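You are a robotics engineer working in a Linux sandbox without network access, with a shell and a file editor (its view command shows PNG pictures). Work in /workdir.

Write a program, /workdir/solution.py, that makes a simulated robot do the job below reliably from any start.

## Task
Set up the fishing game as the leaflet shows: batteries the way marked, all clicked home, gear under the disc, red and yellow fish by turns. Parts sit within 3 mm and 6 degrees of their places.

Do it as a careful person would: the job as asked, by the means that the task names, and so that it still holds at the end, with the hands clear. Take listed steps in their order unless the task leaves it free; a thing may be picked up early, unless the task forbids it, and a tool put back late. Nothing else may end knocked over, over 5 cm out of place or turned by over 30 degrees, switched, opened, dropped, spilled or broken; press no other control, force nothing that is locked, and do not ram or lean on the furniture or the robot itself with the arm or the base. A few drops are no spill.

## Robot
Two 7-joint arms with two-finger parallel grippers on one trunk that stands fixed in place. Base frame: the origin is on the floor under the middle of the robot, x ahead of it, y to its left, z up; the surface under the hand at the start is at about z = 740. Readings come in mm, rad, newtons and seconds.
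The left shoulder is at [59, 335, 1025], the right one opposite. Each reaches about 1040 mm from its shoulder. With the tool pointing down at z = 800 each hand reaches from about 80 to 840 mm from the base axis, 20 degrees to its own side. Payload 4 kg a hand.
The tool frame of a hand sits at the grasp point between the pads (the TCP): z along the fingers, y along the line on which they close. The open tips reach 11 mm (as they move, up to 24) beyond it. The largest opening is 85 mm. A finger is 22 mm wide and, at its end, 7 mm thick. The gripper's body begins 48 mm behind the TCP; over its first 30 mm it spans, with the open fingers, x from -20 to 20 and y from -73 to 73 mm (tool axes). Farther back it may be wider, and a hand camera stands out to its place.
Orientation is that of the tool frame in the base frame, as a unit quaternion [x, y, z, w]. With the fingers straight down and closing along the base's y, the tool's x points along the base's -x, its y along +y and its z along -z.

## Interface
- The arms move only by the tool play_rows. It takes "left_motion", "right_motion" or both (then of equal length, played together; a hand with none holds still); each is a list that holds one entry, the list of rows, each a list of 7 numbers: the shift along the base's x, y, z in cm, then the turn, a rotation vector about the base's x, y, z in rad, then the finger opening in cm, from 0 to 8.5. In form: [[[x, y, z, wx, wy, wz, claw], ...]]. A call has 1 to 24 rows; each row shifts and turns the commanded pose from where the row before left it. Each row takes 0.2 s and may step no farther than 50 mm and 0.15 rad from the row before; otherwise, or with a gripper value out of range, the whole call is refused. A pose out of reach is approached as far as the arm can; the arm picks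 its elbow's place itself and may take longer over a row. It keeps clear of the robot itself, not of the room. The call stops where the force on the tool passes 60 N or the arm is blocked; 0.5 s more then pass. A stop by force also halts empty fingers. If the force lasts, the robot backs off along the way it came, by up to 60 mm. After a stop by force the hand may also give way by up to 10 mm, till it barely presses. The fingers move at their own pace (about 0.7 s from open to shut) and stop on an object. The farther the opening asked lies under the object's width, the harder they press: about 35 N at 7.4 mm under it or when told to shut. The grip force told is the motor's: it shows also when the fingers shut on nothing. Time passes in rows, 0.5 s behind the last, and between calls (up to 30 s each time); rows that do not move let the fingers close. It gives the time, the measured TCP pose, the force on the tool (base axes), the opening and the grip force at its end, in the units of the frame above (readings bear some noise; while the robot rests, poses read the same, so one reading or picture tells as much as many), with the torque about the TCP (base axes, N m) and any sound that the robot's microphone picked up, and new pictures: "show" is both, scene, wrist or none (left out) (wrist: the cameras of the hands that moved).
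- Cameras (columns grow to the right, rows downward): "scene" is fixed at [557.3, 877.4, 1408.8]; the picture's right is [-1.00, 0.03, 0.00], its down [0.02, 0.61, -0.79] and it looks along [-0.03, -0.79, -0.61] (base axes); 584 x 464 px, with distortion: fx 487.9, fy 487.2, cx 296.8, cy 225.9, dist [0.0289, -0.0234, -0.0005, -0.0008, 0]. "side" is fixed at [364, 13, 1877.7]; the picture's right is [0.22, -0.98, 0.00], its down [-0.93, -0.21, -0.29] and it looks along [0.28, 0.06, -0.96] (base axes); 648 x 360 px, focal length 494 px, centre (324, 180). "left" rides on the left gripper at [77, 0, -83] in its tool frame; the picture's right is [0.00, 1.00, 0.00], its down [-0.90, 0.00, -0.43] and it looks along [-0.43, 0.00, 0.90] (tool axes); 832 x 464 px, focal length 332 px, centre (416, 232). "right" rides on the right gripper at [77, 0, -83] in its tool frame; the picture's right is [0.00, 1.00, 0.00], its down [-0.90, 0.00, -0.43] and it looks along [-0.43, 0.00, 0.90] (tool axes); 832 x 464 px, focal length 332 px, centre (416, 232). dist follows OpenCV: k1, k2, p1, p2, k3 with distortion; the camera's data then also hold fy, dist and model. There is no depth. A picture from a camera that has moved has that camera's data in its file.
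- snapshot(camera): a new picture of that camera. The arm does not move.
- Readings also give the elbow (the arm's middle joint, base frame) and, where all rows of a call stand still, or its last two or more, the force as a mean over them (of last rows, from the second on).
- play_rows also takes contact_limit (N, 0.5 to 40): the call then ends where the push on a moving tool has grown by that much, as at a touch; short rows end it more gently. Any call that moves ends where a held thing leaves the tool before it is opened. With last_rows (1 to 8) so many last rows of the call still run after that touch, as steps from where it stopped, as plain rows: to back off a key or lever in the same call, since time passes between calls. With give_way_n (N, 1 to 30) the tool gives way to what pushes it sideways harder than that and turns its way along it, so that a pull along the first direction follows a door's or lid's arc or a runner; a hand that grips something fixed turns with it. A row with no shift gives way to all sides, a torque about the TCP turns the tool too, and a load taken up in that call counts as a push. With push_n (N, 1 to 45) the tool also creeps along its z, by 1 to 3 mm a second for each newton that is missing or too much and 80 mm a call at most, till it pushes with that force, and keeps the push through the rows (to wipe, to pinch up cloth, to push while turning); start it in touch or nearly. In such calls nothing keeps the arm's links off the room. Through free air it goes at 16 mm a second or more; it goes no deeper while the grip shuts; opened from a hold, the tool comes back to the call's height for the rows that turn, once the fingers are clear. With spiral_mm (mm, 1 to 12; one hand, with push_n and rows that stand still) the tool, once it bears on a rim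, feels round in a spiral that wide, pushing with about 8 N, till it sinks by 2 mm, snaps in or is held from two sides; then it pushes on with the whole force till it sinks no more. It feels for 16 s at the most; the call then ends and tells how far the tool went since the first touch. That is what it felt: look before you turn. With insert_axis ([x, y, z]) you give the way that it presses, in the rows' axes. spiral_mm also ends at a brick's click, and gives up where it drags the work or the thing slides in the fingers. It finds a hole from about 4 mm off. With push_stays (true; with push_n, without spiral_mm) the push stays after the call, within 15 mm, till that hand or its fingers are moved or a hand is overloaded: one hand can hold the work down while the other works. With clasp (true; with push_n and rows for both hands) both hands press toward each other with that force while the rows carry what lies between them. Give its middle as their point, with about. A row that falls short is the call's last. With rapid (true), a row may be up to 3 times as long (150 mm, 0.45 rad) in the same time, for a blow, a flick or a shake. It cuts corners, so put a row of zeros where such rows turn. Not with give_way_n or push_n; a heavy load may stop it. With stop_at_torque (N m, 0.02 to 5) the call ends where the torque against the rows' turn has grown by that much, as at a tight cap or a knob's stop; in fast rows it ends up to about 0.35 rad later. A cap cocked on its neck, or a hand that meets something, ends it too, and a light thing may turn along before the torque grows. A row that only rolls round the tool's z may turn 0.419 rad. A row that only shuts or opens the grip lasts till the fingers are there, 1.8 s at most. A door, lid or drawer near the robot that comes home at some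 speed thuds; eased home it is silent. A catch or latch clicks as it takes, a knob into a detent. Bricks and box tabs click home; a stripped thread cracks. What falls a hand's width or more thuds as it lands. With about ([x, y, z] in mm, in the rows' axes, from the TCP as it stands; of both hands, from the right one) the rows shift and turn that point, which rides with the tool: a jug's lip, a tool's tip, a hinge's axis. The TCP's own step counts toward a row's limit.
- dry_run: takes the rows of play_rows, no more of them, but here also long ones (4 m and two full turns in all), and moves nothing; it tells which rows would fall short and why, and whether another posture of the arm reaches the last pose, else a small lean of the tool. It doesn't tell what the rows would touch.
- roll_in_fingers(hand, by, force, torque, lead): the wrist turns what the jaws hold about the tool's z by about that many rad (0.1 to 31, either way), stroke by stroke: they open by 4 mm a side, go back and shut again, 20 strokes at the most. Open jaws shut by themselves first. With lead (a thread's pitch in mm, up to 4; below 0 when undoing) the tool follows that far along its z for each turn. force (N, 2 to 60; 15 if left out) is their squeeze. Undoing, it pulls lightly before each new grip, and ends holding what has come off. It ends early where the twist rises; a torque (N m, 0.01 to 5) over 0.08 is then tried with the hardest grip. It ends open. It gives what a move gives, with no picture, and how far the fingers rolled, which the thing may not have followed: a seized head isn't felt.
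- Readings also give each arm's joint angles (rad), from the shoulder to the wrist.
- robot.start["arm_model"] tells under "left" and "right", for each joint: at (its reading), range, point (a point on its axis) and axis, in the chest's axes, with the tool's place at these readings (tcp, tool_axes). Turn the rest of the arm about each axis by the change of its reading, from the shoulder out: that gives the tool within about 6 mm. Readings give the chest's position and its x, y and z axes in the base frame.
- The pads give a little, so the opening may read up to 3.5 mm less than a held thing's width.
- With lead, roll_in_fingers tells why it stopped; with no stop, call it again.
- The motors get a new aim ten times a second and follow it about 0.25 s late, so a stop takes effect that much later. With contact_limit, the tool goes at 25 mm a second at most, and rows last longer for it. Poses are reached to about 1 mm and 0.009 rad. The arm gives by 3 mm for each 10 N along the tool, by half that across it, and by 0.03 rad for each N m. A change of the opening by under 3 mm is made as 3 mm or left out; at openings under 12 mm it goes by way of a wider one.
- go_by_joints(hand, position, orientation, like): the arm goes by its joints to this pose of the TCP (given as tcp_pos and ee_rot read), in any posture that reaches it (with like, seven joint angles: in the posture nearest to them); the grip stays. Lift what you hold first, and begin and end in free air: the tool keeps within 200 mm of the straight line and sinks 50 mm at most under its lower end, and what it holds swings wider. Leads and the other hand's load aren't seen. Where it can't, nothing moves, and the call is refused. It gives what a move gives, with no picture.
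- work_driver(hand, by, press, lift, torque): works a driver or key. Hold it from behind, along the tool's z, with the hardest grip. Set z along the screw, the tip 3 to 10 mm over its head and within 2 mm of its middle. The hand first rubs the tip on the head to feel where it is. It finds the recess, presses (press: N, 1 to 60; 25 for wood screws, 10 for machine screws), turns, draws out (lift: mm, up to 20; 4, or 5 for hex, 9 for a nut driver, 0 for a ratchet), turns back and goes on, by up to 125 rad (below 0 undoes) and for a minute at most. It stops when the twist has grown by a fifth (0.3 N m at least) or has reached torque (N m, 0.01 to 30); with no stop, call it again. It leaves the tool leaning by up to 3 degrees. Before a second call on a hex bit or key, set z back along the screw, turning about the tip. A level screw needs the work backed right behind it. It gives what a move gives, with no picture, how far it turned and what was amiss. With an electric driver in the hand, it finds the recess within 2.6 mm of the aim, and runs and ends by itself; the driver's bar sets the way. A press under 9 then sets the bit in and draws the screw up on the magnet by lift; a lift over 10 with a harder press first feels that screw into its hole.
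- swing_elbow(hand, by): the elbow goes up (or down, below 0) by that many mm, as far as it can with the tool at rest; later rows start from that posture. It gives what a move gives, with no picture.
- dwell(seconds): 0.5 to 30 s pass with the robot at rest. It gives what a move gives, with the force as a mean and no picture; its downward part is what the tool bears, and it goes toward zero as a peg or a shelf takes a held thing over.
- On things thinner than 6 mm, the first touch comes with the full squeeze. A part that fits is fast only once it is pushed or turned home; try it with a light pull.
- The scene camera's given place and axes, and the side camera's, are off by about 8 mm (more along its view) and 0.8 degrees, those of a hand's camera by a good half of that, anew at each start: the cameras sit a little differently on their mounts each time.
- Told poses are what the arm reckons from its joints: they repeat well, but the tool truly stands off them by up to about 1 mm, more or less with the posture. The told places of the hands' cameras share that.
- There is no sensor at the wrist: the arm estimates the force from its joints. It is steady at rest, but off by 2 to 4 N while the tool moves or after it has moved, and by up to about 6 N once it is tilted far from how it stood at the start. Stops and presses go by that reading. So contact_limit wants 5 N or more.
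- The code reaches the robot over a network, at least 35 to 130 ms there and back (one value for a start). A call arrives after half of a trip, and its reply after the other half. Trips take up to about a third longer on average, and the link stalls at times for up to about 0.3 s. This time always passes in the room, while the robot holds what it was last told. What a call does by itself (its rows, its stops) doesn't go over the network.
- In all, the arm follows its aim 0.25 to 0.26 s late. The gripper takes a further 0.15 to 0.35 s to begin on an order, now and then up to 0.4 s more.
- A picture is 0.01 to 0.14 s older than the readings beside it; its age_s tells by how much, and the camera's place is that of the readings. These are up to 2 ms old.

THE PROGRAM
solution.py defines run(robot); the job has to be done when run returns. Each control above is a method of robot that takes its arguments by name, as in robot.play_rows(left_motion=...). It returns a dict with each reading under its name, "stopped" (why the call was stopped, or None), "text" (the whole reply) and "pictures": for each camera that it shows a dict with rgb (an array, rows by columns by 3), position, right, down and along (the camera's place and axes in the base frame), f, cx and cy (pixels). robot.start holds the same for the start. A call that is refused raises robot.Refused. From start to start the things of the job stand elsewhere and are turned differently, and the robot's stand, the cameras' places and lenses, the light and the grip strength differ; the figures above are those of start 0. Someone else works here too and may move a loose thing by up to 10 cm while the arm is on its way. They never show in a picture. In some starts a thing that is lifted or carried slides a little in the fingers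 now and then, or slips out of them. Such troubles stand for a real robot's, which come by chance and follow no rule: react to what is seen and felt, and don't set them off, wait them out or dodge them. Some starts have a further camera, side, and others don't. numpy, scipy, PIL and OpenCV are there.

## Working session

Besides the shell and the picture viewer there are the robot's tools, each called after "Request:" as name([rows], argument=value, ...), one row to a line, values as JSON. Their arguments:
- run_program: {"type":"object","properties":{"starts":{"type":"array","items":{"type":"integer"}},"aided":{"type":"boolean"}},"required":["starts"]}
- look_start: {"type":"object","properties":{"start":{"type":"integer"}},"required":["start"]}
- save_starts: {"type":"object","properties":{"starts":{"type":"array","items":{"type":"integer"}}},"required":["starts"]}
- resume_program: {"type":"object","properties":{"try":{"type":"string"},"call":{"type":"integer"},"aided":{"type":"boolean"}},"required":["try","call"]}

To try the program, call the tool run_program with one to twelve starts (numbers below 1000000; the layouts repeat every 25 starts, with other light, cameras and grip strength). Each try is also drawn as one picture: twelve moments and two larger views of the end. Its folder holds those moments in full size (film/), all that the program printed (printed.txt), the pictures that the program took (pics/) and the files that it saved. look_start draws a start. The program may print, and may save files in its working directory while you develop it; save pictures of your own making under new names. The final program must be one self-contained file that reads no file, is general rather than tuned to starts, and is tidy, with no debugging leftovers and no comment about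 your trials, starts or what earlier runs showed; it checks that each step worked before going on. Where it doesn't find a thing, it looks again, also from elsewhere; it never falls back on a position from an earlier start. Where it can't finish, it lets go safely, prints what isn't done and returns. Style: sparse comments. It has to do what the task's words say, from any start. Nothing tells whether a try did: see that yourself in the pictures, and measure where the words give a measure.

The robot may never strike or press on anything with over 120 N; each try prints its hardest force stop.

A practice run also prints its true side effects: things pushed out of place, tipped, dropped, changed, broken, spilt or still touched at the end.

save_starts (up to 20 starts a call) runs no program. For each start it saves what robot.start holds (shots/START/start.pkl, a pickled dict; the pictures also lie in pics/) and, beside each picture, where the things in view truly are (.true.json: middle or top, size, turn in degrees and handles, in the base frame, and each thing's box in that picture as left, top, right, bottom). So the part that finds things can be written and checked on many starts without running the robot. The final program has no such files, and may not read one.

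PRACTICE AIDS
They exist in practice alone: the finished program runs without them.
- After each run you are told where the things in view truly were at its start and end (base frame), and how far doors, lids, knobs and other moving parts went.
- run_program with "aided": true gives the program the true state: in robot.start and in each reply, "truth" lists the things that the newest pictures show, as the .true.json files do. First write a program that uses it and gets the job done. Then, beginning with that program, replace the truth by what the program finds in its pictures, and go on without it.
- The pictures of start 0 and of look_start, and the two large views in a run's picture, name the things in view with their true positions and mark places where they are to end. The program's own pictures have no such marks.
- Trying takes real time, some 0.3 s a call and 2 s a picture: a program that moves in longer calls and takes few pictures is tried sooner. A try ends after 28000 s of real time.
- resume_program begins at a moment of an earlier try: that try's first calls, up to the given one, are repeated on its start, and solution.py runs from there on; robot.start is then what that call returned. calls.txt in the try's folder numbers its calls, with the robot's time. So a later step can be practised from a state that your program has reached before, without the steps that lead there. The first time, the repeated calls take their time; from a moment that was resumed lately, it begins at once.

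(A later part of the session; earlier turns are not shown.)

```bash
cd /workdir && ls && wc -l src/* && cat build.sh && cat src/35_scene*
```

```text
__pycache__
build.sh
dev
mont.py
pics
runs
shots
solution.py
src
start0
tmp
tools_layout.py
tools_montage.py
  129 src/10_geometry.py
  160 src/20_parts.py
  227 src/30_vision.py
  505 src/35_scene.py
  156 src/40_arm.py
  294 src/50_plan.py
  533 src/60_job.py
 2004 total
#!/bin/bash
cd /workdir
if [ "$1" != final ]; then cat src/*.py dev/debug.py > solution.py; echo "DROPS = dict(${1:-})" >> solution.py
else cat src/*.py | grep -v '# dbg$' > solution.py; fi
python3 -m py_compile solution.py && wc -l solution.py
# ---------------------------------------------------------------- the things on the table

def on_table(points):
    x, y = points[..., 0], points[..., 1]
    return (x > 220) & (x < 1060) & (y > -740) & (y < 620)


class Relief:
    """A height map of some things."""

    def __init__(self, things):
        self.maps = {0: np.full((650, 900), TABLE, np.float32)}
        for thing in things:
            points = apply(thing.pose, thing.kind.skin)
            np.maximum.at(self.maps[0], self.cells(points), points[:, 2].astype(np.float32))
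        self.maps[0] = cv2.morphologyEx(self.maps[0], cv2.MORPH_CLOSE, np.ones((3, 3), np.uint8))

    def cells(self, points):
        return tuple(np.clip((points[:, :2] + (0, 900)) // 2, 0, (649, 899)).astype(int).T)

    def heights(self, points, margin=0):
        if margin not in self.maps:
            disc = cv2.getStructuringElement(cv2.MORPH_ELLIPSE, (margin // 2 * 2 + 1,) * 2)
            self.maps[margin] = cv2.dilate(self.maps[0], disc)
        return self.maps[margin][self.cells(points)]

    def gap(self, points):
        """How high the lowest of the points are above what is under them."""
        foot = points[:, 2].min()
        return foot - float(np.median(self.heights(points[points[:, 2] < foot + 1])))

    def sunk(self, points, margin=0):
        """The share of the points that are inside the things."""
        return np.mean(self.heights(points, margin) > points[:, 2] + 3)

    def overlap(self, points, margin):
        """How far the points must rise to be clear of all that comes within margin of them sideways."""
        return float((self.heights(points, margin) - points[:, 2]).max())


@dataclass(eq=False)
class Thing:
    """A thing with its pose, which is relative to its carrier once it is seated on one."""
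    kind: Kind
    place: np.ndarray
    carrier: object = None
    sights: list = field(default_factory=list)
    votes: np.ndarray = 0
    view: View = None
    askew: bool = False
    doubted: bool = False
    fallen: bool = False

    @property
    def pose(self):
        return self.carrier.pose @ self.place if self.carrier else self.place

    @pose.setter
    def pose(self, pose):
        self.place = inverse(self.carrier.pose) @ pose if self.carrier else pose

    @property
    def middle(self):
        return apply(self.pose, self.kind.middle)

    def attach(self, carrier):
        pose, self.carrier = self.pose, carrier
        self.pose, self.sights, self.votes, self.askew = pose, [], self.votes / 5, False

    def refit(self, sights, spread, reaches=(6, 3, 2), axes=UPRIGHT):
        """Fits the pose; spread says how far it may shift along and turn about the axes."""
        pose, middle = self.pose, self.middle

        def changed(change):
            return nudged(pose, (change.reshape(2, 3) @ axes.T).ravel(), middle)
        change = fit(sights, lambda trial: [changed(trial)] * len(sights), spread, reaches)
        self.pose = changed(change)
        return change

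    def spin(self, view, clear):
        """Turns the thing about its z to where its marks have shown best."""
        kind = self.kind
        marks = kind.marks @ turn(kind.spins[:, None] * Z).transpose(0, 2, 1)
        uv = view.project(apply(self.pose, marks))
        cue, seen = kind.cue(sample(view.rgb, uv)), sample(clear.astype(np.float32), uv)
        eye = apply(inverse(self.pose), view.pose[:3, 3]) - kind.marks.mean(0)
        if kind.cue is paleness:
            seen = seen * np.clip(5 * (marks * (1, 1, 0.08) / 12) @ unit(eye) - 0.5, 0, 1)
        if seen.max() > 0.5 and self.pose[2, 2] > 0.8:
            self.votes = self.votes + (seen * (cue - np.median(cue[seen > 0.5]) - 0.1)).sum(1) / norm(eye) ** 3
            best = self.votes.argmax()
            self.place, self.votes = self.place @ flat(0, 0, 0, kind.spins[best]), np.roll(self.votes, -best)


def blobs(mask):
    """Pixel count and middle of each patch, largest first."""
    solid = cv2.morphologyEx(mask.astype(np.uint8), cv2.MORPH_OPEN, np.ones((3, 3), np.uint8))
    _, _, stats, middles = cv2.connectedComponentsWithStats(solid)
    return sorted(zip(stats[1:, cv2.CC_STAT_AREA], middles[1:]), key=lambda blob: -blob[0])[:12]


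def best_pose(view, kind, uv, floor, tones, clear):
    """The resting pose near a pixel that matches the picture best, and its match."""
    def tried(pose, slack, yaw=0):
        pose = turned_about(pose, Z * yaw, apply(pose, kind.middle))
        match, seen, pose = likeness(view, kind, pose, tones, clear, slack * kind.radius + 4)
        return match + 0.15 * (seen - 1), pose

    def best(options, count):
        return sorted(options, key=first, reverse=True)[:count]
    results = []
    for rest in kind.rests:
        place = view.ground(uv, apply(kind.resting(rest, 0 * X, floor), kind.middle)[2])
        sweeps = [range(0, 360, 15), [0], [-10, -5, 0, 5, 10], [-2, 0, 2]]
        if kind.round and abs(rest[2, 2]) > 0.9:
            sweeps = [[0]] * 4
        options = [(0, kind.resting(rest, place, floor))]
        for yaws, slack, count in zip(sweeps, (0.6, 0.2, 0.1, 0.05), (8, 2, 1, 1)):
            options = best([tried(pose, slack, yaw) for _, pose in options for yaw in yaws], count)
        results.append((options[0][0] - 0.06 * (rest is not kind.rests[0]), options[0][1]))
    return best(results, 1)[0]


def spots_in_space(kind, pictures, place):
    """The points near a place at which several pictures show the kind's tone, best first."""
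    grid = np.mgrid[-250:251:5, -250:251:5, 5:100:5].T + np.r_[place[:2], TABLE]
    grid, size = grid.reshape(-1, grid.shape[2], 3), np.median(np.ptp(kind.hull, axis=0))
    shown = np.sort([sample(cv2.GaussianBlur(np.float32((tones & kind.tone > 0) & clear), (0, 0), 0.4 * size),
                            view.project(grid)) for view, tones, clear in pictures], axis=0)
    support = np.sqrt(shown).sum(0) * (shown[-2] > 0.15) * on_table(grid)
    for _ in range(3):
        if support.max() > 0:
            spot = grid.reshape(-1, 3)[support.argmax()]
            support[norm(grid - spot) < kind.radius + 15] = 0
            yield spot


def pose_in_space(kind, pictures, spot, floors):
    """The pose near a spot, at any slant, that matches several pictures best, and its match."""
    def compared(pose, slack):
        return [likeness(view, kind, pose, tones, clear, slack) for view, tones, clear in pictures]

    def judged(pose):
        match, seen = np.array([result[:2] for result in compared(pose, 1)]).T
        return match @ seen / max(seen.sum(), 1.7), pose

    def centred(pose, slack):
        middle = apply(pose, kind.middle)
        stiffness, pull = 0.003 * np.eye(3), 0
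        for (view, _, _), (match, seen, found) in zip(pictures, compared(pose, slack)):
            ray = unit(middle - view.pose[:3, 3])
            across = match ** 2 * seen * (np.eye(3) - np.outer(ray, ray))
            stiffness, pull = stiffness + across, pull + across @ (found - pose)[:3, 3]
        return judged(shifted(pose, np.linalg.solve(stiffness, pull)))

    def sharpened(pose):
        thing = Thing(kind, pose @ flat(0, 0, 0, heading(pose[2]) + 90) if kind is ROD else pose)
        thing.refit([(view, kind.pieces, clear, 1) for view, _, clear in pictures], (6, 6, 6, 8, 8, 8), (6, 4, 3, 2, 2))
        shares = [view.edges(kind.pieces, thing.pose, clear, 1)[3] for view, _, clear in pictures]
        skin = apply(thing.pose, kind.skin)
        unlikely = 3 * floors.sunk(skin) + np.clip(-(floors.overlap(skin, 0) + 3) / 30, 0, 0.25)
        unlikely += np.interp(norm(kind.righting(pose[:3, :3])), (0, 90, 120), (0, 0.15, 1))
        if kind is COVER and pose[2, 2] > 0.5:
            handle = np.mean([view.edges(kind.pieces[2:], thing.pose, clear, 2)[3] for view, _, clear in pictures])
            unlikely += np.interp(handle, (0.08, 0.28), (0.2, -0.2))
        return judged(thing.pose)[0] + np.mean(shares) - unlikely, thing.pose

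    def rested(pose):
        pose = turned_about(pose, kind.righting(pose[:3, :3]), apply(pose, kind.middle))
        return shifted(pose, -floors.gap(apply(pose, kind.skin)) * Z)

    def distinct(options, count):
        kept = []
        for match, pose in sorted(options, key=first, reverse=True):
            if len(kept) < count and all(angle_between(pose[:3, 2], other[:3, 2]) > 25 for _, other in kept):
                kept.append((match, pose))
        return kept
    chance = np.random.default_rng(0)
    slants = [turn(Z * yaw) @ turn(chance.normal(0, 12, 3)) @ rest for rest in kind.rests for yaw in range(0, 360, 10)]
    slants += list(Rotation.random(200, chance).as_matrix())
    options = [centred(frame(spot - axes @ kind.middle, axes), 0.6 * kind.radius + 4) for axes in slants]
    for spread, count in ((14, 10), (9, 8), (5, 6), (3, 5)):
        options = [max([(match, pose)] + [centred(turned_about(pose, lean, apply(pose, kind.middle)), 8)
                                          for lean in chance.normal(0, spread, (16, 3))], key=first)
                   for match, pose in distinct(options, count)]
    flip = turned_about(np.eye(4), 180 * X, Z * (kind.pieces[0][0].min(0) + kind.pieces[0][0].max(0)) / 2)
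    best = max((sharpened(trial) for _, pose in options for trial in (pose, rested(pose))), key=first)
    return judged(max(best, sharpened(best[1] @ flip), sharpened(rested(best[1] @ flip)), key=first)[1])


def rough_base(view, kind, clear):
    spots = [uv for area, uv in blobs(grown((view.tones & BLUE > 0) & clear, 1))[:3]
             if area > 1500 and on_table(view.ground(uv, TABLE))]
    return max((best_pose(view, kind, uv, TABLE, view.tones, clear) for uv in spots), key=first, default=(0, None))


def shows_bore(view, pose):
    bore, face = (sample(view.rgb, view.project(apply(pose, points))).mean()
                  for points in (box(-2, 2, -2, 2, 11, 11), circle(8, 11)))
    return bore < 0.75 * face


def find_leaflet(views):
    """Seen from above, the leaflet's foot is a long pale strip at the same place in all views."""
    x, y = np.mgrid[650:1050:3, -500:500:3]
    grid = np.dstack([x, y, np.full(x.shape, TABLE)])
    total, count = 0.0067, 0.01
    for view in views:
        colours, clear = (sample(image, view.project(grid)) for image in (view.rgb, view.clear.astype(np.float32)))
        total, count = total + clear * np.clip(colours[..., 2] / (colours[..., 0] + 1e-3), 0.66, 0.8), count + clear
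    results = []
    for yaw in range(-20, 21):
        back, side = np.tensordot(turn(-yaw * Z)[:2, :2], np.mgrid[-99:100:3, -240:241:3], 1)
        paper = (back > 0) & (back < 15) & (abs(side) < 210)
        around = (abs(back) < 15) & (abs(side) < 235) & ~paper
        step = cv2.filter2D(total / count, -1, paper / paper.sum() - around / around.sum())
        results.append((step.max(), flat(*grid.reshape(-1, 3)[step.argmax()], yaw)))
    step, pose = max(results, key=first)
    return [Thing(LEAFLET, pose)] if step > 0.035 else []


def calibrate(camera, views, base):
    """Corrects the camera's mount by its views of the base and of the finger pads."""
    mount, edge = camera.mount, np.zeros(SHAPE, bool)
    edge[:335] = True
    sights = [(view, BASE.pieces, ~grown(~view.clear, 25), 1) for view in views]
    sights += [(view, [(corners(pad), HOLE) for pad in pads(view.width)], edge, 1 / len(views)) for view in views]

    def poses_for(change):
        undo = mount @ inverse(mount @ frame(change[:3], turn(change[3:6])))
        moved = base @ flat(change[6], change[7], 0, change[8])
        return ([view.tool @ undo @ inverse(view.tool) @ moved for view in views]
                + [view.tool @ undo for view in views])
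    spread = [6, 6, 6, 0.6, 0.6, 0.6, 30, 30, 10]
    change = fit(sights[:len(views)], poses_for, spread, (30, 30, 20, 12, 6, 3))
    change = fit(sights, poses_for, spread, (8, 4, 2), change)
    shares = np.reshape([view.edges(pieces, pose, clear, 2)[3]
                         for (view, pieces, clear, _), pose in zip(sights, poses_for(change))], (2, -1))
    if shares[0].min() > 0.65 and shares[1].max() > 0.55:
        camera.mount, camera.calibrated = mount @ frame(change[:3], turn(change[3:6])), True


def explain(view, thing, tones, clear):
    """Takes a known thing out of the picture."""
    pieces = thing.kind.pieces + thing.kind.patches
    for tone in {tone for _, tone in pieces}:
        area = grown(view.paint([piece for piece in pieces if piece[1] == tone], thing.pose), 3)
        if thing.kind in FLOORS:
            tones[area] &= ~np.uint16(tone)
        else:
            clear[area] = False


class Scene:
    def __init__(self):
        self.things, self.kept = [], {}
        self.base, self.held = Thing(BASE, np.eye(4), doubted=True), None
        self.seated, self.due = [], set()

    def of(self, *kinds):
        return [thing for thing in self.things if thing.kind in kinds]

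    def loose(self, kind):
        return [thing for thing in self.of(kind) if not thing.carrier and not thing.doubted]

    def riders(self, thing):
        """The fish in the disc, which are followed as part of it."""
        return [part for part in self.seated if part.carrier is thing and thing.kind is DISC]

    def relief(self, *without):
        without += (self.held, *[thing for thing in self.seated if thing.kind is BATTERY])
        return Relief([thing for thing in self.things if thing not in without])

    def in_the_way(self, kind, pose):
        """The loose parts that lie where a thing of this kind is to go."""
        room = Relief([Thing(kind, pose)])
        return [thing for thing in self.things if thing.kind.grips and not thing.carrier
                and room.heights(apply(thing.pose, thing.kind.skin)).max() > TABLE]

    def floors(self, kind):
        """The relief of what a thing of this kind may lie on."""
        things = [thing for thing in self.of(*FLOORS)
                  if kind.grips and thing.kind is not kind and thing is not self.held]
        key = np.round([thing.pose[:3] * (50, 50, 50, 0.3) for thing in things]).tobytes()
        if key not in self.kept:
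            self.kept = {**dict(list(self.kept.items())[-4:]), key: Relief(things)}

    def clear_for(self, view, thing):
        """The pixels at which nothing comes between the camera and the thing."""
        for other in [thing] + self.things:
            if other not in view.depth:
                view.depth[other] = view.depths(apply(other.pose, other.kind.skin))
        own = np.where(view.depth[thing] < 9999, view.depth[thing], norm(thing.middle - view.pose[:3, 3]))
        others = [other for other in self.things if other not in [thing] + self.riders(thing)]
        nearest = np.min([own] + [view.depth[other] for other in others], axis=0)
        return view.clear & (nearest > own - 4).repeat(4, 0).repeat(4, 1)

    def settle(self, thing):
        """Rests a thing squarely on what is under it, if it nearly does."""
        kind, axes = thing.kind, thing.pose[:3, :3]
        lean = kind.righting(axes)
        square = norm(lean) < (2 if kind is ROD and axes[2, 2] < 0.5 else 9)
        if square:
            thing.pose = turned_about(thing.pose, lean, thing.middle)
        gap = self.floors(kind).gap(apply(thing.pose, kind.skin))
        if (-15 if square else -4) < gap < (25 if kind is ROD and axes[2, 2] > 0.98 else 5):
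            thing.pose = shifted(thing.pose, -gap * Z)

    def follow(self, view, thing):
        """Fits the thing to the picture; false if it is not there, None if the picture cannot tell."""
        kind, clear = thing.kind, self.clear_for(view, thing)
        if kind is BASE or kind is DISC and thing in self.seated:
            return self.trace(view, thing, clear)
        sight = (view, kind.pieces, clear, 1)
        match, seen, pose = likeness(view, kind, thing.pose, view.tones, clear, 12)
        if seen < 0.45:
            return None
        if match < (0.8 if kind is DISC else 0.5):
            return None if match > 0.2 and (seen < 0.8 or kind is ROD) and kind is not DISC else False
        distance = norm(view.pose[:3, 3] - thing.middle)
        if thing.view and distance > 280 and seen < 0.7 and kind.grips:
            return None
        if kind is COVER and seen > 0.8:
            other, _, crosswise = likeness(view, kind, pose @ flat(0, 0, 0, 90), view.tones, clear, 4)
            thing.votes += (match - other) * (seen - 0.8) / distance ** 3
            pose, thing.votes = crosswise if thing.votes < 0 else pose, abs(thing.votes)
        fits = []
        for start in (shifted(pose, thing.middle - apply(pose, kind.middle)), pose):
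            thing.pose = start
            thing.refit([sight], (5, 5, 0.1, 0.1, 0.1, 1 if kind.round else 10))
            fits.append((view.edges(kind.pieces, thing.pose, clear, 1)[3], thing.pose))
        thing.pose = pose = max(fits, key=first)[1]
        thing.view = view
        if kind.grips and distance < 280 and seen > 0.7 and not thing.carrier:
            thing.sights = thing.sights[-2:] + [sight]
            if len(thing.sights) > 1:
                thing.refit(thing.sights, (6, 6, 4, 5, 5, 10))
            if min(old.edges(pieces, thing.pose, free, 2)[3] for old, pieces, free, _ in thing.sights) < 0.4:
                thing.pose, thing.sights = pose, [sight]
        if not thing.carrier and not thing.askew:
            self.settle(thing)
        if kind.marks is not None:
            thing.spin(view, clear)
        thing.refit([sight], (5, 5, 0.3, 0.1, 0.1, 10), (4, 2))
        return True

    def sits(self, view, part):
        """Whether a seated part shows just where it belongs; None if the picture cannot tell."""
        kind, place, middle = part.kind, part.place, part.middle
        found = self.follow(view, part)
        if found:
            near, clear = norm(part.middle - middle) < (3.5 if kind.radius < 40 else 7), self.clear_for(view, part)
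            part.refit([(view, kind.pieces, clear, 1)], (2, 2, 0.3, 1, 1, 1), (4, 2))
            found = bool(near and view.edges(kind.pieces, part.pose, clear, 2)[3] > 0.56)
        part.place = place
        return found

    def trace(self, view, thing, clear):
        """Follows the base or the disc on it by edges alone, of which a small part is enough."""
        pieces = thing.kind.pieces + [(apply(part.place, points), tone)
                                      for part in self.riders(thing) for points, tone in part.kind.pieces]
        if len(view.outline(pieces, thing.pose, clear)[0]) < 50:
            return None
        before, sights = thing.place, [(view, pieces, clear, 1)]
        for spin in (0, 7, -7, 14, -14, 21, -21, 28, -28) if thing.carrier else [0]:
            if thing.carrier:
                thing.place = flat(0, 0, before[2, 3], heading(before[:, 0]) + spin)
                thing.refit(sights, (1, 1, 0.01, 0.01, 0.01, 5), (12, 6, 3, 2))
            else:
                thing.place = flat(*before[:2, 3], TABLE, heading(before[:, 0]))
                thing.refit(sights, (3, 3, 0.3, 0.1, 0.1, 2), (10, 5, 3, 2))
            points, _, _, share = view.edges(pieces, thing.pose, clear, 2)
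            thing.match = len(points), share  # dbg
            if share > 0.5 and (thing.kind.moved(before, thing.place) < 6 or share > 0.62 and len(points) > 90):
                thing.view, thing.doubted = view, False
                return True
        thing.place, thing.doubted = before, True
        return False

    def search(self, view, kind, tones, clear):
        for area, uv in blobs((tones & kind.tone > 0) & clear):
            place = view.ground(uv, TABLE + 20)
            size = np.sqrt(area) * apply(inverse(view.pose), place)[2] / FOCAL
            if not on_table(place) or size < 0.3 * np.median(np.ptp(kind.hull, axis=0)):
                continue
            match, pose = best_pose(view, kind, uv, TABLE, tones, clear)
            gap = self.floors(kind).gap(apply(pose, kind.skin))
            if gap < -3 and match > 0.3:
                match, pose = best_pose(view, kind, uv, TABLE - gap, tones, clear)
            thing = Thing(kind, pose)
            if match < 0.5 or not self.follow(view, thing):
                continue
            match, seen, _ = likeness(view, kind, thing.pose, tones, self.clear_for(view, thing) & clear)
            thing.match = np.round([match, seen], 2)  # dbg
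            if kind is GEAR and not shows_bore(view, thing.pose):
                continue
            if match + 0.15 * (seen - 1) > 0.68 and self.floors(kind).sunk(apply(thing.pose, kind.skin)) < 0.3:
                self.things.append(thing)
                explain(view, thing, tones, clear)

    def search_base(self, view):
        """Looks for the base together with the parts that are on it."""
        whole, clear = copy(BASE), view.clear
        whole.pieces = BASE.pieces + [
            (apply(inverse(self.base.pose) @ thing.pose, points), tone if thing.kind in FLOORS and tone < HOLE else ANY)
            for thing in self.seated for points, tone in thing.kind.pieces]
        if self.held:
            clear = clear & (view.paint(self.held.kind.pieces, self.held.pose) == 0)
        match, pose = rough_base(view, whole, clear)
        if match > 0.65:
            found = Thing(whole, pose)
            found.refit([(view, whole.pieces, clear, 1)], (10, 10, 0.1, 0.1, 0.1, 10), (20, 10, 5, 3))
            points, _, _, share = view.edges(whole.pieces, found.pose, clear, 3)
            if share > 0.55 and len(points) > 120:
                self.base.pose, self.base.view, self.base.doubted, view.depth = found.pose, view, False, {}
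                self.things += [self.base] * (self.base not in self.things)

    def search_holder(self, view, holder, tones, clear):
        """Finds the end at which the rods stand. Till their turn has come, they count as there even unseen."""
        for yaw, sign in ((0, 1), (180, -1)) if holder.view is view else ():
            tubes = [holder.pose @ flat(0, 0, 0, yaw) @ flat(*at, 10) for at in TUBES]
            holder.votes += sign * sum(likeness(view, ROD, tube, view.tones, view.clear, 5)[0] ** 2 for tube in tubes)
        if holder.votes < 0:
            holder.pose, holder.votes = holder.pose @ flat(0, 0, 0, 180), -holder.votes
        self.things = [thing for thing in self.things if thing.kind is not ROD or thing.view]
        for at in TUBES:
            rod = Thing(ROD, holder.pose @ flat(*at, 10))
            self.things = [other for other in self.things if other.kind is not ROD or other.carrier
                           or other.view is view or not 6 < norm(other.middle - rod.middle) < 25]
            if all(norm(other.middle - rod.middle) > 25 for other in self.of(ROD)):
                found = self.follow(view, rod)
                if found or ROD not in self.due or found is None and len(self.of(ROD)) < ROD.count:
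                    self.things.append(rod)
                    explain(view, rod, tones, clear)

    def unexplained(self, view):
        tones, clear = view.tones.copy(), view.clear.copy()
        covered = [{DISC: GEAR, COVER: BATTERY}.get(thing.kind) for thing in self.seated]
        for thing in self.things:
            if thing.kind not in covered:
                explain(view, thing, tones, clear)
        return tones, clear

    def verdicts(self, thing, views):
        """For each picture that has the thing's place in sight, whether it bears the pose out."""
        for view in views:
            clear = self.clear_for(view, thing)
            match, seen, _ = likeness(view, thing.kind, thing.pose, view.tones, clear, 1)
            if seen > 0.6:
                yield match > 0.65 and view.edges(thing.kind.pieces, thing.pose, clear, 3)[3] > 0.45

    def hunt(self, kind, place, views, known):
        """Finds a part that may lie in any way, in pictures of one place from several sides."""
        for thing in [thing for thing in self.things if thing.kind.grips and not thing.carrier]:
            skin, verdicts = apply(thing.pose, thing.kind.skin), list(self.verdicts(thing, views))
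            plain = skin[:, 2].min() < TABLE + 2 or thing.kind is ROD and thing.pose[2, 2] > 0.98
            sunk = self.floors(thing.kind).sunk(skin)
            if thing in known:
                if verdicts.count(False) > (0 if sunk > 0.1 else 1):
                    self.things.remove(thing)
            elif not (plain and sunk < 0.005 and verdicts and all(verdicts)):
                self.things.remove(thing)
        if any(thing not in known for thing in self.loose(kind)):
            return
        pictures = [(view, *self.unexplained(view)) for view in views]
        for spot in spots_in_space(kind, pictures, place):
            thing = Thing(kind, frame(spot - kind.rests[0] @ kind.middle + 8 * Z, kind.rests[0]), view=views[0])
            near = [(view, tones, clear & self.clear_for(view, thing)) for view, tones, clear in pictures]
            match, pose = pose_in_space(kind, near, spot, self.floors(kind))
            thing.pose = pose = shifted(pose, max(TABLE - apply(pose, kind.hull)[:, 2].min(), 0) * Z)
            thing.match = round(match, 2)  # dbg
            if match > 0.55 and on_table(thing.middle) and self.relief().overlap(apply(pose, kind.skin), 4) > -10:
                self.settle(thing)
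                thing.askew = kind.moved(pose, thing.pose) > 3.5
                thing.pose = pose if thing.askew else thing.pose
                thing.sights = [(view, kind.pieces, clear, 1) for view, _, clear in near
                                if view.edges(kind.pieces, pose, clear, 2)[3] > 0.45]
                self.things.append(thing)
                return

    def notice(self, view):
        """Brings the list of things up to date with a new picture."""
        if self.base in self.things:
            self.follow(view, self.base)
        if self.base.doubted:
            self.search_base(view)
        if self.base.doubted:
            return
        for disc in self.of(DISC):
            if disc in self.seated:
                self.follow(view, disc)
        for kind in KINDS:
            for thing in self.loose(kind):
                if self.follow(view, thing) is False:
                    self.things.remove(thing)
        tones, clear = self.unexplained(view)
        for kind in KINDS:
            for holder in self.of(HOLDER) if kind is ROD else ():
                self.search_holder(view, holder, tones, clear)
            sure = [thing for thing in self.of(kind) if (thing.view is view or thing.carrier) and not thing.fallen]
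            if len(sure) < kind.count:
                self.search(view, kind, tones, clear)
```

```bash
cd /workdir && cat src/60_job*
```

```text
# ---------------------------------------------------------------- the job

OFFSETS = [0 * X, 0 * X] + [sign * way for way in (1.3 * X, 1.3 * Y, 3.5 * X, 3 * Y, 6.5 * X) for sign in (1, -1)]


def close_to(a, b, distance, angle):
    return norm(a[:3, 3] - b[:3, 3]) < distance and turn_between(a, b) < angle


class Job:
    def __init__(self, robot):
        self.arms = [Arm(robot, "left"), Arm(robot, "right")]
        self.scene = Scene()
        self.planner = Planner(self.scene, self.arms)
        self.arm, self.seats, self.troubles = self.arms[1], [], 0
        self.view = self.first_hold = self.lost = None
        self.known = []

    # ---- moving and looking

    def go(self, *poses, look=False, **options):
        if look:
            options.update(rest=2, show="wrist")
        if not self.arm.move(*poses, **options):
            self.check_hold()
            self.planner.failed.append((self.arm, poses[-1]))
            raise Trouble(f"the {self.arm.name} arm stopped short")
        self.check_hold()
        if look:
            self.view = View(*self.arm.picture())
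            if self.scene.held:
                self.see_held()
            self.scene.notice(self.view)

    def check_hold(self):
        if self.scene.held and self.arm.width < self.arm.opening + 2:
            self.lost, self.scene.held = self.scene.held, None
            self.lost.attach(None)
            self.scene.things.remove(self.lost)
            raise Trouble(f"the {self.lost.kind.name} has slipped out of the fingers")

    def way_to(self, goal):
        """Poses that lead to the goal, with a part in the hand by way of a detour if that is the safer."""
        arm, held = self.arm, self.scene.held
        if held and norm(goal[:2, 3] - arm.aim[:2, 3]) > 80:
            start, end = (apply(pose @ held.place, held.kind.middle) for pose in (arm.aim, goal))
            radius = norm((apply(held.pose, held.kind.hull) - held.middle)[:, :2]).max()
            for corner in self.planner.routes(start, end, radius)[:15]:
                out, back = norm((corner - start)[:2]), norm((end - corner)[:2])
                poses = arm.path([goal], 29 * norm((end - start)[:2]) / (out + back))
                aside = (corner - (back * start + out * end) / (out + back)) * (1, 1, 0)
                parts = np.interp(np.linspace(0, out + back, len(poses) + 1), (0, out, out + back), (0, 1, 0))
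                poses = [shifted(pose, part * aside) for pose, part in zip(poses, parts[1:])]
                if all(self.planner.has_room(arm, pose) and arm.strain(arm.eased(pose), 1.1) < np.inf
                       for pose in poses):
                    return poses
        return arm.path([goal], 29)

    def travel(self, goal, look=True):
        """Goes to the goal, or to a pose above it, over all that is near the way or may be moved there."""
        arm, relief = self.arm, self.scene.relief()
        movable = Relief([thing for thing in self.scene.things
                          if thing.kind.grips and not thing.carrier and thing.middle[2] < TABLE + 40])
        body = np.vstack([WRIST[::2], *fingers(round(arm.opening))])
        if self.scene.held:
            body = np.vstack([body, apply(self.scene.held.place, self.scene.held.kind.hull)])
        poses = [arm.aim] + self.way_to(goal)
        for _ in range(2):
            overlaps = [max(relief.overlap(apply(pose, body), 30), movable.overlap(apply(pose, body), 100))
                        for pose in poses]
            needs = np.array(poses)[:, 2, 3] + np.maximum(np.add(overlaps, 18), 0)
            tops = np.minimum(np.maximum.accumulate(needs), np.maximum.accumulate(needs[::-1])[::-1])
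            poses = [arm.eased(shifted(pose, (top - pose[2, 3]) * Z))
                     for pose, top in zip(poses, maximum_filter1d(tops, 5))]
        poses = self.column(arm.aim, poses[0][2, 3]) + poses
        # The elbow wanders off while a leaning tool turns.
        stage = 8 if angle_between(np.array(poses)[:, :3, 2], -Z).max() > 25 else len(poses)
        for done in range(0, len(poses), stage):
            self.go(*poses[done:done + stage], look=look and done + stage >= len(poses))
            arm.raise_elbow()

    def column(self, foot, top):
        """Poses straight up from the foot to the height top."""
        return [self.arm.eased(shifted(foot, rise * Z)) for rise in spaced(0, top - foot[2, 3], 35)]

    def come_down(self, goal):
        poses = self.column(goal, self.arm.aim[2, 3])[::-1]
        self.go(*poses[:-1] or poses, rest=2)
        self.go(poses[-1], step=10, look=True, contact_limit=12)

    def over(self, goal):
        """Whether the hand is in the column over the goal."""
        return close_to(self.arm.eased(shifted(goal, (self.arm.aim[2, 3] - goal[2, 3]) * Z)), self.arm.aim, 8, 12)

    def mend_posture(self):
        arm, here = self.arm, self.arm.aim
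        for x, y, z in ((400, 360, 1060), (340, 380, 1080), (440, 480, 1020)):
            if arm.flipped:
                free = pointing_down((x, y * arm.side, z), 90 * arm.side)
                with suppress(Trouble):
                    self.travel(free, look=False)
                with suppress(Trouble):
                    if arm.pose[2, 3] > TABLE + 200:
                        arm.unwind(free)
                        self.travel(arm.eased(pointing_down(here[:3, 3], 90 * arm.side)), look=False)

    def use(self, arm):
        if arm is not self.arm:
            self.travel(self.arm.home, look=False)
            self.arm = arm

    def look_at(self, place, yaw, height=200):
        """A look at a place on the table; the yaw counts from the shoulder's bearing."""
        if not self.scene.held:
            self.use(min(self.arms, key=lambda arm: norm(place - arm.shoulder[:2]) - 130 * (arm is self.arm)))
        away = place - self.arm.shoulder[:2]
        place = self.arm.shoulder[:2] + unit(away) * np.clip(norm(away), 330, 760)
        place[1] = np.clip(place[1], -480 if self.arm.side < 0 else -220, 480 if self.arm.side > 0 else 220)
        self.travel(self.arm.eased(pointing_down((*place, TABLE + height), heading(away) + self.arm.side * yaw)))

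    def look_around(self, place):
        for yaw in (180, 70, 290):
            self.look_at(place[:2], yaw, 160)
            yield self.view

    def searching(self, kind):
        """Looks near the hand, then all over the table, at last closely and from several sides."""
        here = self.arm.pose[:2, 3]
        spots = sorted((np.array((x, y)) for x in (420, 720) for y in (-430, -140, 140, 430)),
                       key=lambda spot: norm(spot - here))
        if kind is BASE:
            yield self.look_at(self.scene.base.middle[:2], 180, 250)
        for place, yaw in [(here, 180), (here, 70), (here, 290)] + [(spot, 180) for spot in spots]:
            yield self.look_at(place, yaw, 250)
        for place in spots:
            yield self.seek(kind, place) if kind.grips else self.look_at(place, 70, 250)

    def find(self, kind):
        for _ in chain([None], self.searching(kind)):
            if self.scene.loose(kind):
                return self.scene.loose(kind)
        raise Missing(f"no {kind.name} is to be seen")

    def seek(self, kind, place):
        self.scene.hunt(kind, place, list(self.look_around(place)), self.known)

    def risk(self, thing):
        """Notes the part that has to be looked for if the next step fails."""
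        self.lost, self.known = thing, [other for other in self.scene.things if other is not thing]

    # ---- first looks

    def snap(self, pose):
        self.go(pose, rest=2, show="wrist")
        return self.arm.picture()

    def calibrate_arm(self, shots):
        arm = self.arm
        for x, y in ((580, 230), (520, 60), (620, -60), (450, 200)):
            shots.append(self.snap(arm.eased(pointing_down((x, y * arm.side, 1020), -90 * arm.side))))
            view = View(*shots[-1])
            match, base = rough_base(view, BASE, view.clear)
            if match < 0.55:
                continue
            for yaw in (-90 * arm.side, 90 * arm.side):
                away = apply(base, BASE.middle)[:2] - polar(10, yaw) - arm.shoulder[:2]
                place = arm.shoulder[:2] + unit(away) * min(norm(away), 660)
                shots.append(self.snap(pointing_down((*place, 935), yaw)))
            views = [View(*shot) for shot in shots[-3:]]
            match, base = max((rough_base(view, BASE, view.clear) for view in views), key=first)
            calibrate(arm.camera, views, base)
            if arm.camera.calibrated:
                return
        raise Missing("the base is not to be seen")

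    def survey(self):
        shots = [arm.picture() for arm in self.arms]
        for shot in shots:
            View(*shot)
        for arm in self.arms:
            self.arm = arm
            self.mend_posture()
            shots.append(self.snap(pointing_down((580, 360 * arm.side, 1020), 90 * arm.side)))
        for arm in self.arms:
            self.go(self.arm.home)
            self.arm = arm
            self.calibrate_arm(shots)
        views = [View(*shot) for shot in shots]
        self.scene.things += find_leaflet(views)
        for view in views:
            self.scene.notice(view)

    def read_mark(self, y):
        """The heading, on the base, of the red plus end of the battery that is drawn in a bay."""
        base = self.scene.base
        for yaw in (None, 180, 90, 270):
            self.find(BASE)
            if yaw:
                self.look_at(apply(base.pose, (132, y, 0))[:2], yaw, 170)
                self.find(BASE)
            ends = [base.view.project(apply(base.pose, box(x - 4, x + 4, y - 5, y + 5, 20, 20, 1))) for x in (140, 124)]
            outer, inner = ((sample(base.view.tones, np.round(end)) & RED > 0).mean() for end in ends)
            if abs(outer - inner) > 0.3:
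                return 0 if outer > inner else 180
        raise Missing("the marks in the battery bays cannot be read")

    # ---- taking

    def measure_hold(self):
        """Measures how the part lies between the fingers."""
        thing, view = self.scene.held, self.view
        axes, clear = view.tool[:3, :3], self.scene.clear_for(view, thing)
        sights = [(view, thing.kind.pieces, clear, 1)]
        thing.refit(sights, (3, 0.3, 0.2, 0.3, 0.3, 0.5), (10, 4, 2), axes)
        if thing.kind.marks is not None:
            thing.spin(view, clear)
            thing.refit(sights, (1, 0.3, 0.1, 0.1, 0.1, 3), (3, 2), axes)
        self.first_hold = thing.place, view
        del view.depth[thing]

    def see_held(self):
        if self.first_hold:
            self.scene.held.place = slid(self.scene.held.kind, *self.first_hold, self.view)
        else:
            self.measure_hold()

    def approach(self, seat):
        """Brings a hand over a part for the seat, till a close look bears the plan out."""
        thing = None
        for _ in range(12):
            self.mend_posture()
            self.find(BASE)
            things = self.find(seat.kind)
            strays = [stray for stray in self.scene.in_the_way(BASE, self.scene.base.pose) if stray in things]
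            things, daring = (strays, 2) if strays else (things, min(self.troubles // 2, 2))
            plan = self.planner.next_move([thing] if thing in things else things, seat, daring)
            if not plan.arm:
                self.risk(things[0])
                self.drag(things[0])
                continue
            thing = plan.thing
            hover = shifted(thing.pose @ inverse(plan.hold), HOVER * Z)
            self.use(plan.arm)
            self.arm.opening = self.planner.gape(plan.width)
            if not self.over(hover):
                self.travel(hover)
            elif abs(self.arm.aim[2, 3] - hover[2, 3]) > 15:
                self.come_down(hover)
            elif thing.view is self.view:
                return plan
            else:
                self.planner.failed.append((self.arm, hover))
        raise Trouble(f"no hand can take the {seat.kind.name}")

    def touch(self, arm, tool, thing, force, rise=0):
        """Brings the shut fingers down on a part that stands up to rise above the pose; gives how high they end."""
        self.use(arm)
        arm.opening, planned = 0, thing.pose
        if not self.over(tool):
            self.travel(shifted(tool, HOVER * Z))
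            tool = shifted(tool, thing.middle - apply(planned, thing.kind.middle))
            if thing not in self.scene.things or not self.over(tool):
                raise Trouble(f"the {thing.kind.name} has moved")
        self.go(*self.column(shifted(tool, (rise + 7) * Z), arm.aim[2, 3])[::-1], step=12, rest=3)
        arm.move(shifted(tool, -(6 + 0.7 * force) * Z), step=min(force / 5, 2.5), contact_limit=force)
        return arm.pose[2, 3] - tool[2, 3]

    def drag(self, thing):
        if thing.view is not self.view or not thing.sights:
            self.look_at(thing.middle[:2], 180, 160)
        arm, tool, way = self.planner.dragging(thing)
        self.touch(arm, tool, thing, 5)
        arm.move(shifted(arm.aim, way * Z), shifted(arm.aim, way), step=5, rest=2, contact_limit=20)
        self.go(shifted(arm.aim, 15 * Z), step=5)
        thing.pose, thing.sights = shifted(thing.pose, (arm.pose - tool)[:3, 3] * (1, 1, 0)), []
        arm.opening = 50
        self.travel(arm.eased(shifted(arm.aim, HOVER * Z)))

    def take(self, plan):
        arm, thing = self.arm, plan.thing
        tool = thing.pose @ inverse(plan.hold)
        self.go(shifted(tool, (arm.aim[2, 3] - tool[2, 3]) * Z), shifted(tool, 35 * Z), step=20, rest=2)
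        self.risk(thing)
        touched = not arm.move(tool, step=5, rest=2, contact_limit=8, show="wrist")
        view = View(*arm.picture())
        if touched and arm.pose[2, 3] > tool[2, 3] + 2.5:
            self.planner.failed.append((arm, tool))
            raise Trouble(f"the fingers met something above the {thing.kind.name}")
        if view.edges(thing.kind.pieces, thing.pose, self.scene.clear_for(view, thing), 10)[3] < 0.25:
            raise Trouble(f"the {thing.kind.name} is not between the fingers")
        if touched:
            self.go(shifted(arm.aim, 1.5 * Z))
        arm.set_fingers(plan.width - 9)
        if abs(arm.width - plan.width) > 3:
            self.planner.failed.append((arm, tool))
            arm.set_fingers(self.planner.gape(plan.width))
            raise Trouble(f"the fingers did not close on the {thing.kind.name}")
        thing.attach(arm)
        thing.place[1, 3] = plan.hold[1, 3]
        self.scene.held, arm.clicked = thing, False
        self.first_hold = self.lost = None
        self.go(arm.aim, look=True)
        self.go(shifted(arm.aim, 36 * Z), step=9)

    # ---- putting

    def line_up(self, plan):
        """Brings the held part over its seat; gives the plan as the last close look has it."""
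        seat, thing, arm = plan.seat, plan.thing, self.arm
        for _ in range(8):
            if seat.carrier:
                self.find(BASE)
            plan = self.planner.transfer(thing, [(0, seat)], self.scene.relief())
            if not plan.arm or self.scene.in_the_way(thing.kind, plan.goal):
                break
            hover = shifted(plan.goal @ inverse(thing.place), (seat.depth + 14) * Z)
            if not self.over(hover):
                self.travel(hover)
            elif abs(arm.aim[2, 3] - hover[2, 3]) > 8:
                self.come_down(hover)
            elif not seat.carrier or seat.carrier.view is self.view:
                return plan
            else:
                self.planner.failed.append((arm, hover))
        raise Trouble(f"the {seat.kind.name} cannot be lined up as it is held")

    def put(self, plan):
        """Lowers the part into its seat and lets go; where it stands on a rim, tries again beside."""
        arm, seat, thing = self.arm, plan.seat, plan.thing
        for offset in OFFSETS if seat.carrier else OFFSETS[:1]:
            plan = self.line_up(plan)
            tool = plan.goal @ inverse(thing.place)
            tool = shifted(tool, turn(Z * heading(tool[:3, 0])) @ offset)
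            entry = shifted(tool, (seat.depth + 4) * Z)
            self.go(shifted(tool, (arm.aim[2, 3] - tool[2, 3]) * Z), entry, step=8, rest=2)
            arm.aim = arm.pose
            arm.move(entry, entry, shifted(tool, (0 if seat.release else -4) * Z), step=2.5, rest=1, contact_limit=7)
            self.check_hold()
            short = arm.pose[2, 3] - tool[2, 3]
            self.short = short  # dbg
            if short < seat.play:
                break
            self.go(shifted(tool, (seat.depth + 14) * Z), step=8, look=True)
            if thing.kind is GEAR:
                thing.votes = 0
                self.measure_hold()
        else:
            self.planner.failed.append((arm, tool))
            raise Trouble(f"the {seat.kind.name} does not go in")
        if seat.carrier and seat.carrier.kind is DISC:
            self.true_up(seat.carrier)
        self.let_go()
        if seat.carrier:
            self.enter(seat, thing)
        self.go(shifted(arm.aim, 15 * Z), step=5)
        self.go(shifted(tool, HOVER * Z), step=15, look=True)

    def true_up(self, disc):
        """Turns the disc back to its place by the fish that the hand holds in it."""
        for _ in range(3):
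            if abs(heading(disc.place[:, 0])) > 1.2:
                back = np.clip(-heading(disc.place[:, 0]), -4, 4)
                self.go(turned_about(self.arm.aim, back * Z, disc.middle), step=1.5, look=True)

    def enter(self, seat, thing):
        """Notes a part as being in its seat."""
        spin = wrap(heading((inverse(seat.pose) @ thing.pose)[:, 0]), thing.kind.period) if thing.kind.round else 0
        thing.attach(seat.carrier)
        thing.place = shifted(seat.place, seat.proud * Z) @ flat(0, 0, 0, spin)
        self.scene.seated.append(thing)
        seat.part = thing

    def let_go(self):
        self.scene.held.attach(None)
        self.scene.held = None
        self.arm.set_fingers(self.arm.width + (4 if self.arm.width > 13 else 10))

    def in_place(self, seat, lead=1):
        """Whether the part is in its seat; looks from other sides till the views that say so have this lead."""
        votes = 0
        self.off = []  # dbg
        for _ in chain([self.view], self.look_around(seat.part.middle)):
            self.find(BASE)
            votes += {True: 1, None: 0, False: -1}[self.scene.sits(self.view, seat.part)]
            self.off += [votes, 0]  # dbg
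            if votes >= lead:
                break
        return votes >= 0

    def press(self, seat, force):
        """Presses the part with shut fingers; tells whether it went down to its place."""
        relief = self.scene.relief(seat.part)
        arm, tool = self.planner.touching(top_of(seat.kind, seat.pose), heading(seat.carrier.pose[:, 0]), relief)
        if not arm:
            raise Trouble(f"no hand can press the {seat.kind.name}")
        arm.clicked = False
        down = self.touch(arm, tool, seat.part, force, seat.proud) < 2.5
        self.short = arm.pose[2, 3] - tool[2, 3]  # dbg
        self.go(shifted(arm.aim, 20 * Z), step=10)
        if down:
            seat.part.place[2, 3] = seat.place[2, 3]
        arm.opening = 40
        self.go(shifted(arm.aim, (HOVER - 20) * Z), look=True)
        return down

    def send_home(self, seat):
        if seat.clicks:
            return self.press(seat, 22) and self.arm.clicked or self.press(seat, 32)
        return not (seat.kind is GEAR and seat.part.fallen) or self.press(seat, 8)

    # ---- troubles

    def set_down(self):
        """Puts what the hand holds on the table or, failing that, on whatever is under it."""
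        arm, thing, relief = self.arm, self.scene.held, self.scene.relief()
        spots = [(cost + 5 * rank, spot) for rank, rest in enumerate(thing.kind.rests)
                 for cost, spot in self.planner.spots(thing, rest, relief)]
        plan = self.planner.transfer(thing, spots, relief)
        with suppress(Trouble):
            if plan.arm:
                self.put(plan)
        if self.scene.held:
            arm.move(shifted(arm.aim, (TABLE - arm.aim[2, 3]) * Z), step=4, contact_limit=7)
            self.let_go()
            self.risk(thing)

    def recover(self, seat):
        """Frees the hand, and looks for a part that is not where it was thought to be."""
        if self.scene.held:
            self.set_down()
        self.travel(self.arm.eased(shifted(self.arm.aim, max(TABLE + 170 - self.arm.aim[2, 3], 0) * Z)), look=False)
        self.arm.opening = 70
        self.mend_posture()
        lost, self.lost = self.lost, None
        for thing in self.scene.things:
            thing.sights = []
        self.travel(self.arm.aim)
        if not lost:
            return
        over_seat = self.scene.loose(BASE) and norm((lost.middle - apply(seat.pose, seat.kind.middle))[:2]) < 15
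        if over_seat and lost.kind is not DISC:
            self.scene.things = [thing for thing in self.scene.things if thing in self.known] + [lost]
            self.enter(seat, lost)
            lost.fallen = True
        else:
            self.seek(lost.kind, lost.middle)

    def unseat(self, seat):
        """Gives up a part that does not sit as it should, and finds out how it lies."""
        part, seat.part, seat.home = seat.part, None, False
        self.scene.seated.remove(part)
        self.scene.things = [thing for thing in self.scene.things if thing is not part]
        print(f"The {part.kind.name} does not sit in its place.")
        self.seek(part.kind, part.middle)

    # ---- the steps

    def fill(self, seat):
        if not seat.part:
            plan = self.approach(seat)
            self.take(plan)
            self.put(plan)
            seat.home = bool(seat.part) and seat.clicks and self.arm.clicked
        if seat.part and not seat.home:
            seat.home = self.in_place(seat, 2 if self.troubles else 1) and self.send_home(seat)
            seat.part.fallen = False
            if not seat.home:
                self.unseat(seat)
        return seat.home

    def fit_part(self, seat):
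        upset, self.troubles = False, 0
        self.scene.due.add(seat.kind)
        for _ in range(16):
            try:
                if upset:
                    self.recover(seat)
                    upset = False
                if self.fill(seat):
                    return
            except Trouble as trouble:
                upset, self.troubles = True, self.troubles + 1
                print(f"Trying again: {trouble}.")
        raise Missing(f"the {seat.kind.name} could not be fitted")

    def lay_out(self):
        """The leaflet's steps, in its order."""
        base = self.scene.base
        for y, release in ((15, 9.3), (-15, 14)):
            place = flat(132, y, 32.8, self.read_mark(y)) @ frame((-0.7, 0, 0), ON_SIDE)
            self.seats.append(Seat(BATTERY, base, place, 8, clicks=True, release=release, proud=9))
        self.seats += [Seat(COVER, base, flat(132, 0, 28), 18, np.inf, clicks=True),
                       Seat(GEAR, base, flat(58, 0, 20), 11, np.inf),
                       Seat(DISC, base, flat(0, 0, 23), 42, np.inf),
                       Seat(CAP, base, flat(0, 0, 64), 9, clicks=True),
                       *[Seat(RED_FISH, None, flat(*at, 12), 15, 0.8) for at in POCKETS[::2]],
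                       *[Seat(YELLOW_FISH, None, flat(*at, 12), 15, 0.8) for at in POCKETS[1::2]],
                       *[Seat(ROD, base, flat(*at, 20), 30, 0.8) for at in SOCKETS]]

    def assemble(self):
        self.survey()
        self.lay_out()
        for _ in range(3):
            for seat in self.seats:
                if not seat.carrier:
                    seat.carrier, = [thing for thing in self.scene.seated if thing.kind is DISC]
                self.fit_part(seat)
            for yaw in (90, 270):
                self.look_at(self.scene.base.middle[:2], yaw, 190)
                for seat in self.seats:
                    if seat.kind in (RED_FISH, YELLOW_FISH, ROD) and seat.part and not self.in_place(seat):
                        self.unseat(seat)
            if all(seat.home for seat in self.seats):
                return
        raise Missing("some parts do not stay in their places")

    def stand_clear(self):
        for _ in range(3):
            with suppress(Trouble, Missing):
                if self.scene.held:
                    self.set_down()
                self.travel(self.arm.home, look=False)
                return


def run(robot):
    job = Job(robot)
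    try:
        job.assemble()
    except (Missing, Trouble) as problem:
        left = ", ".join(seat.kind.name for seat in job.seats if not seat.home) if job.seats else "all parts"
        print(f"Stopped: {problem}. Not fitted: {left}.")
    job.stand_clear()
```

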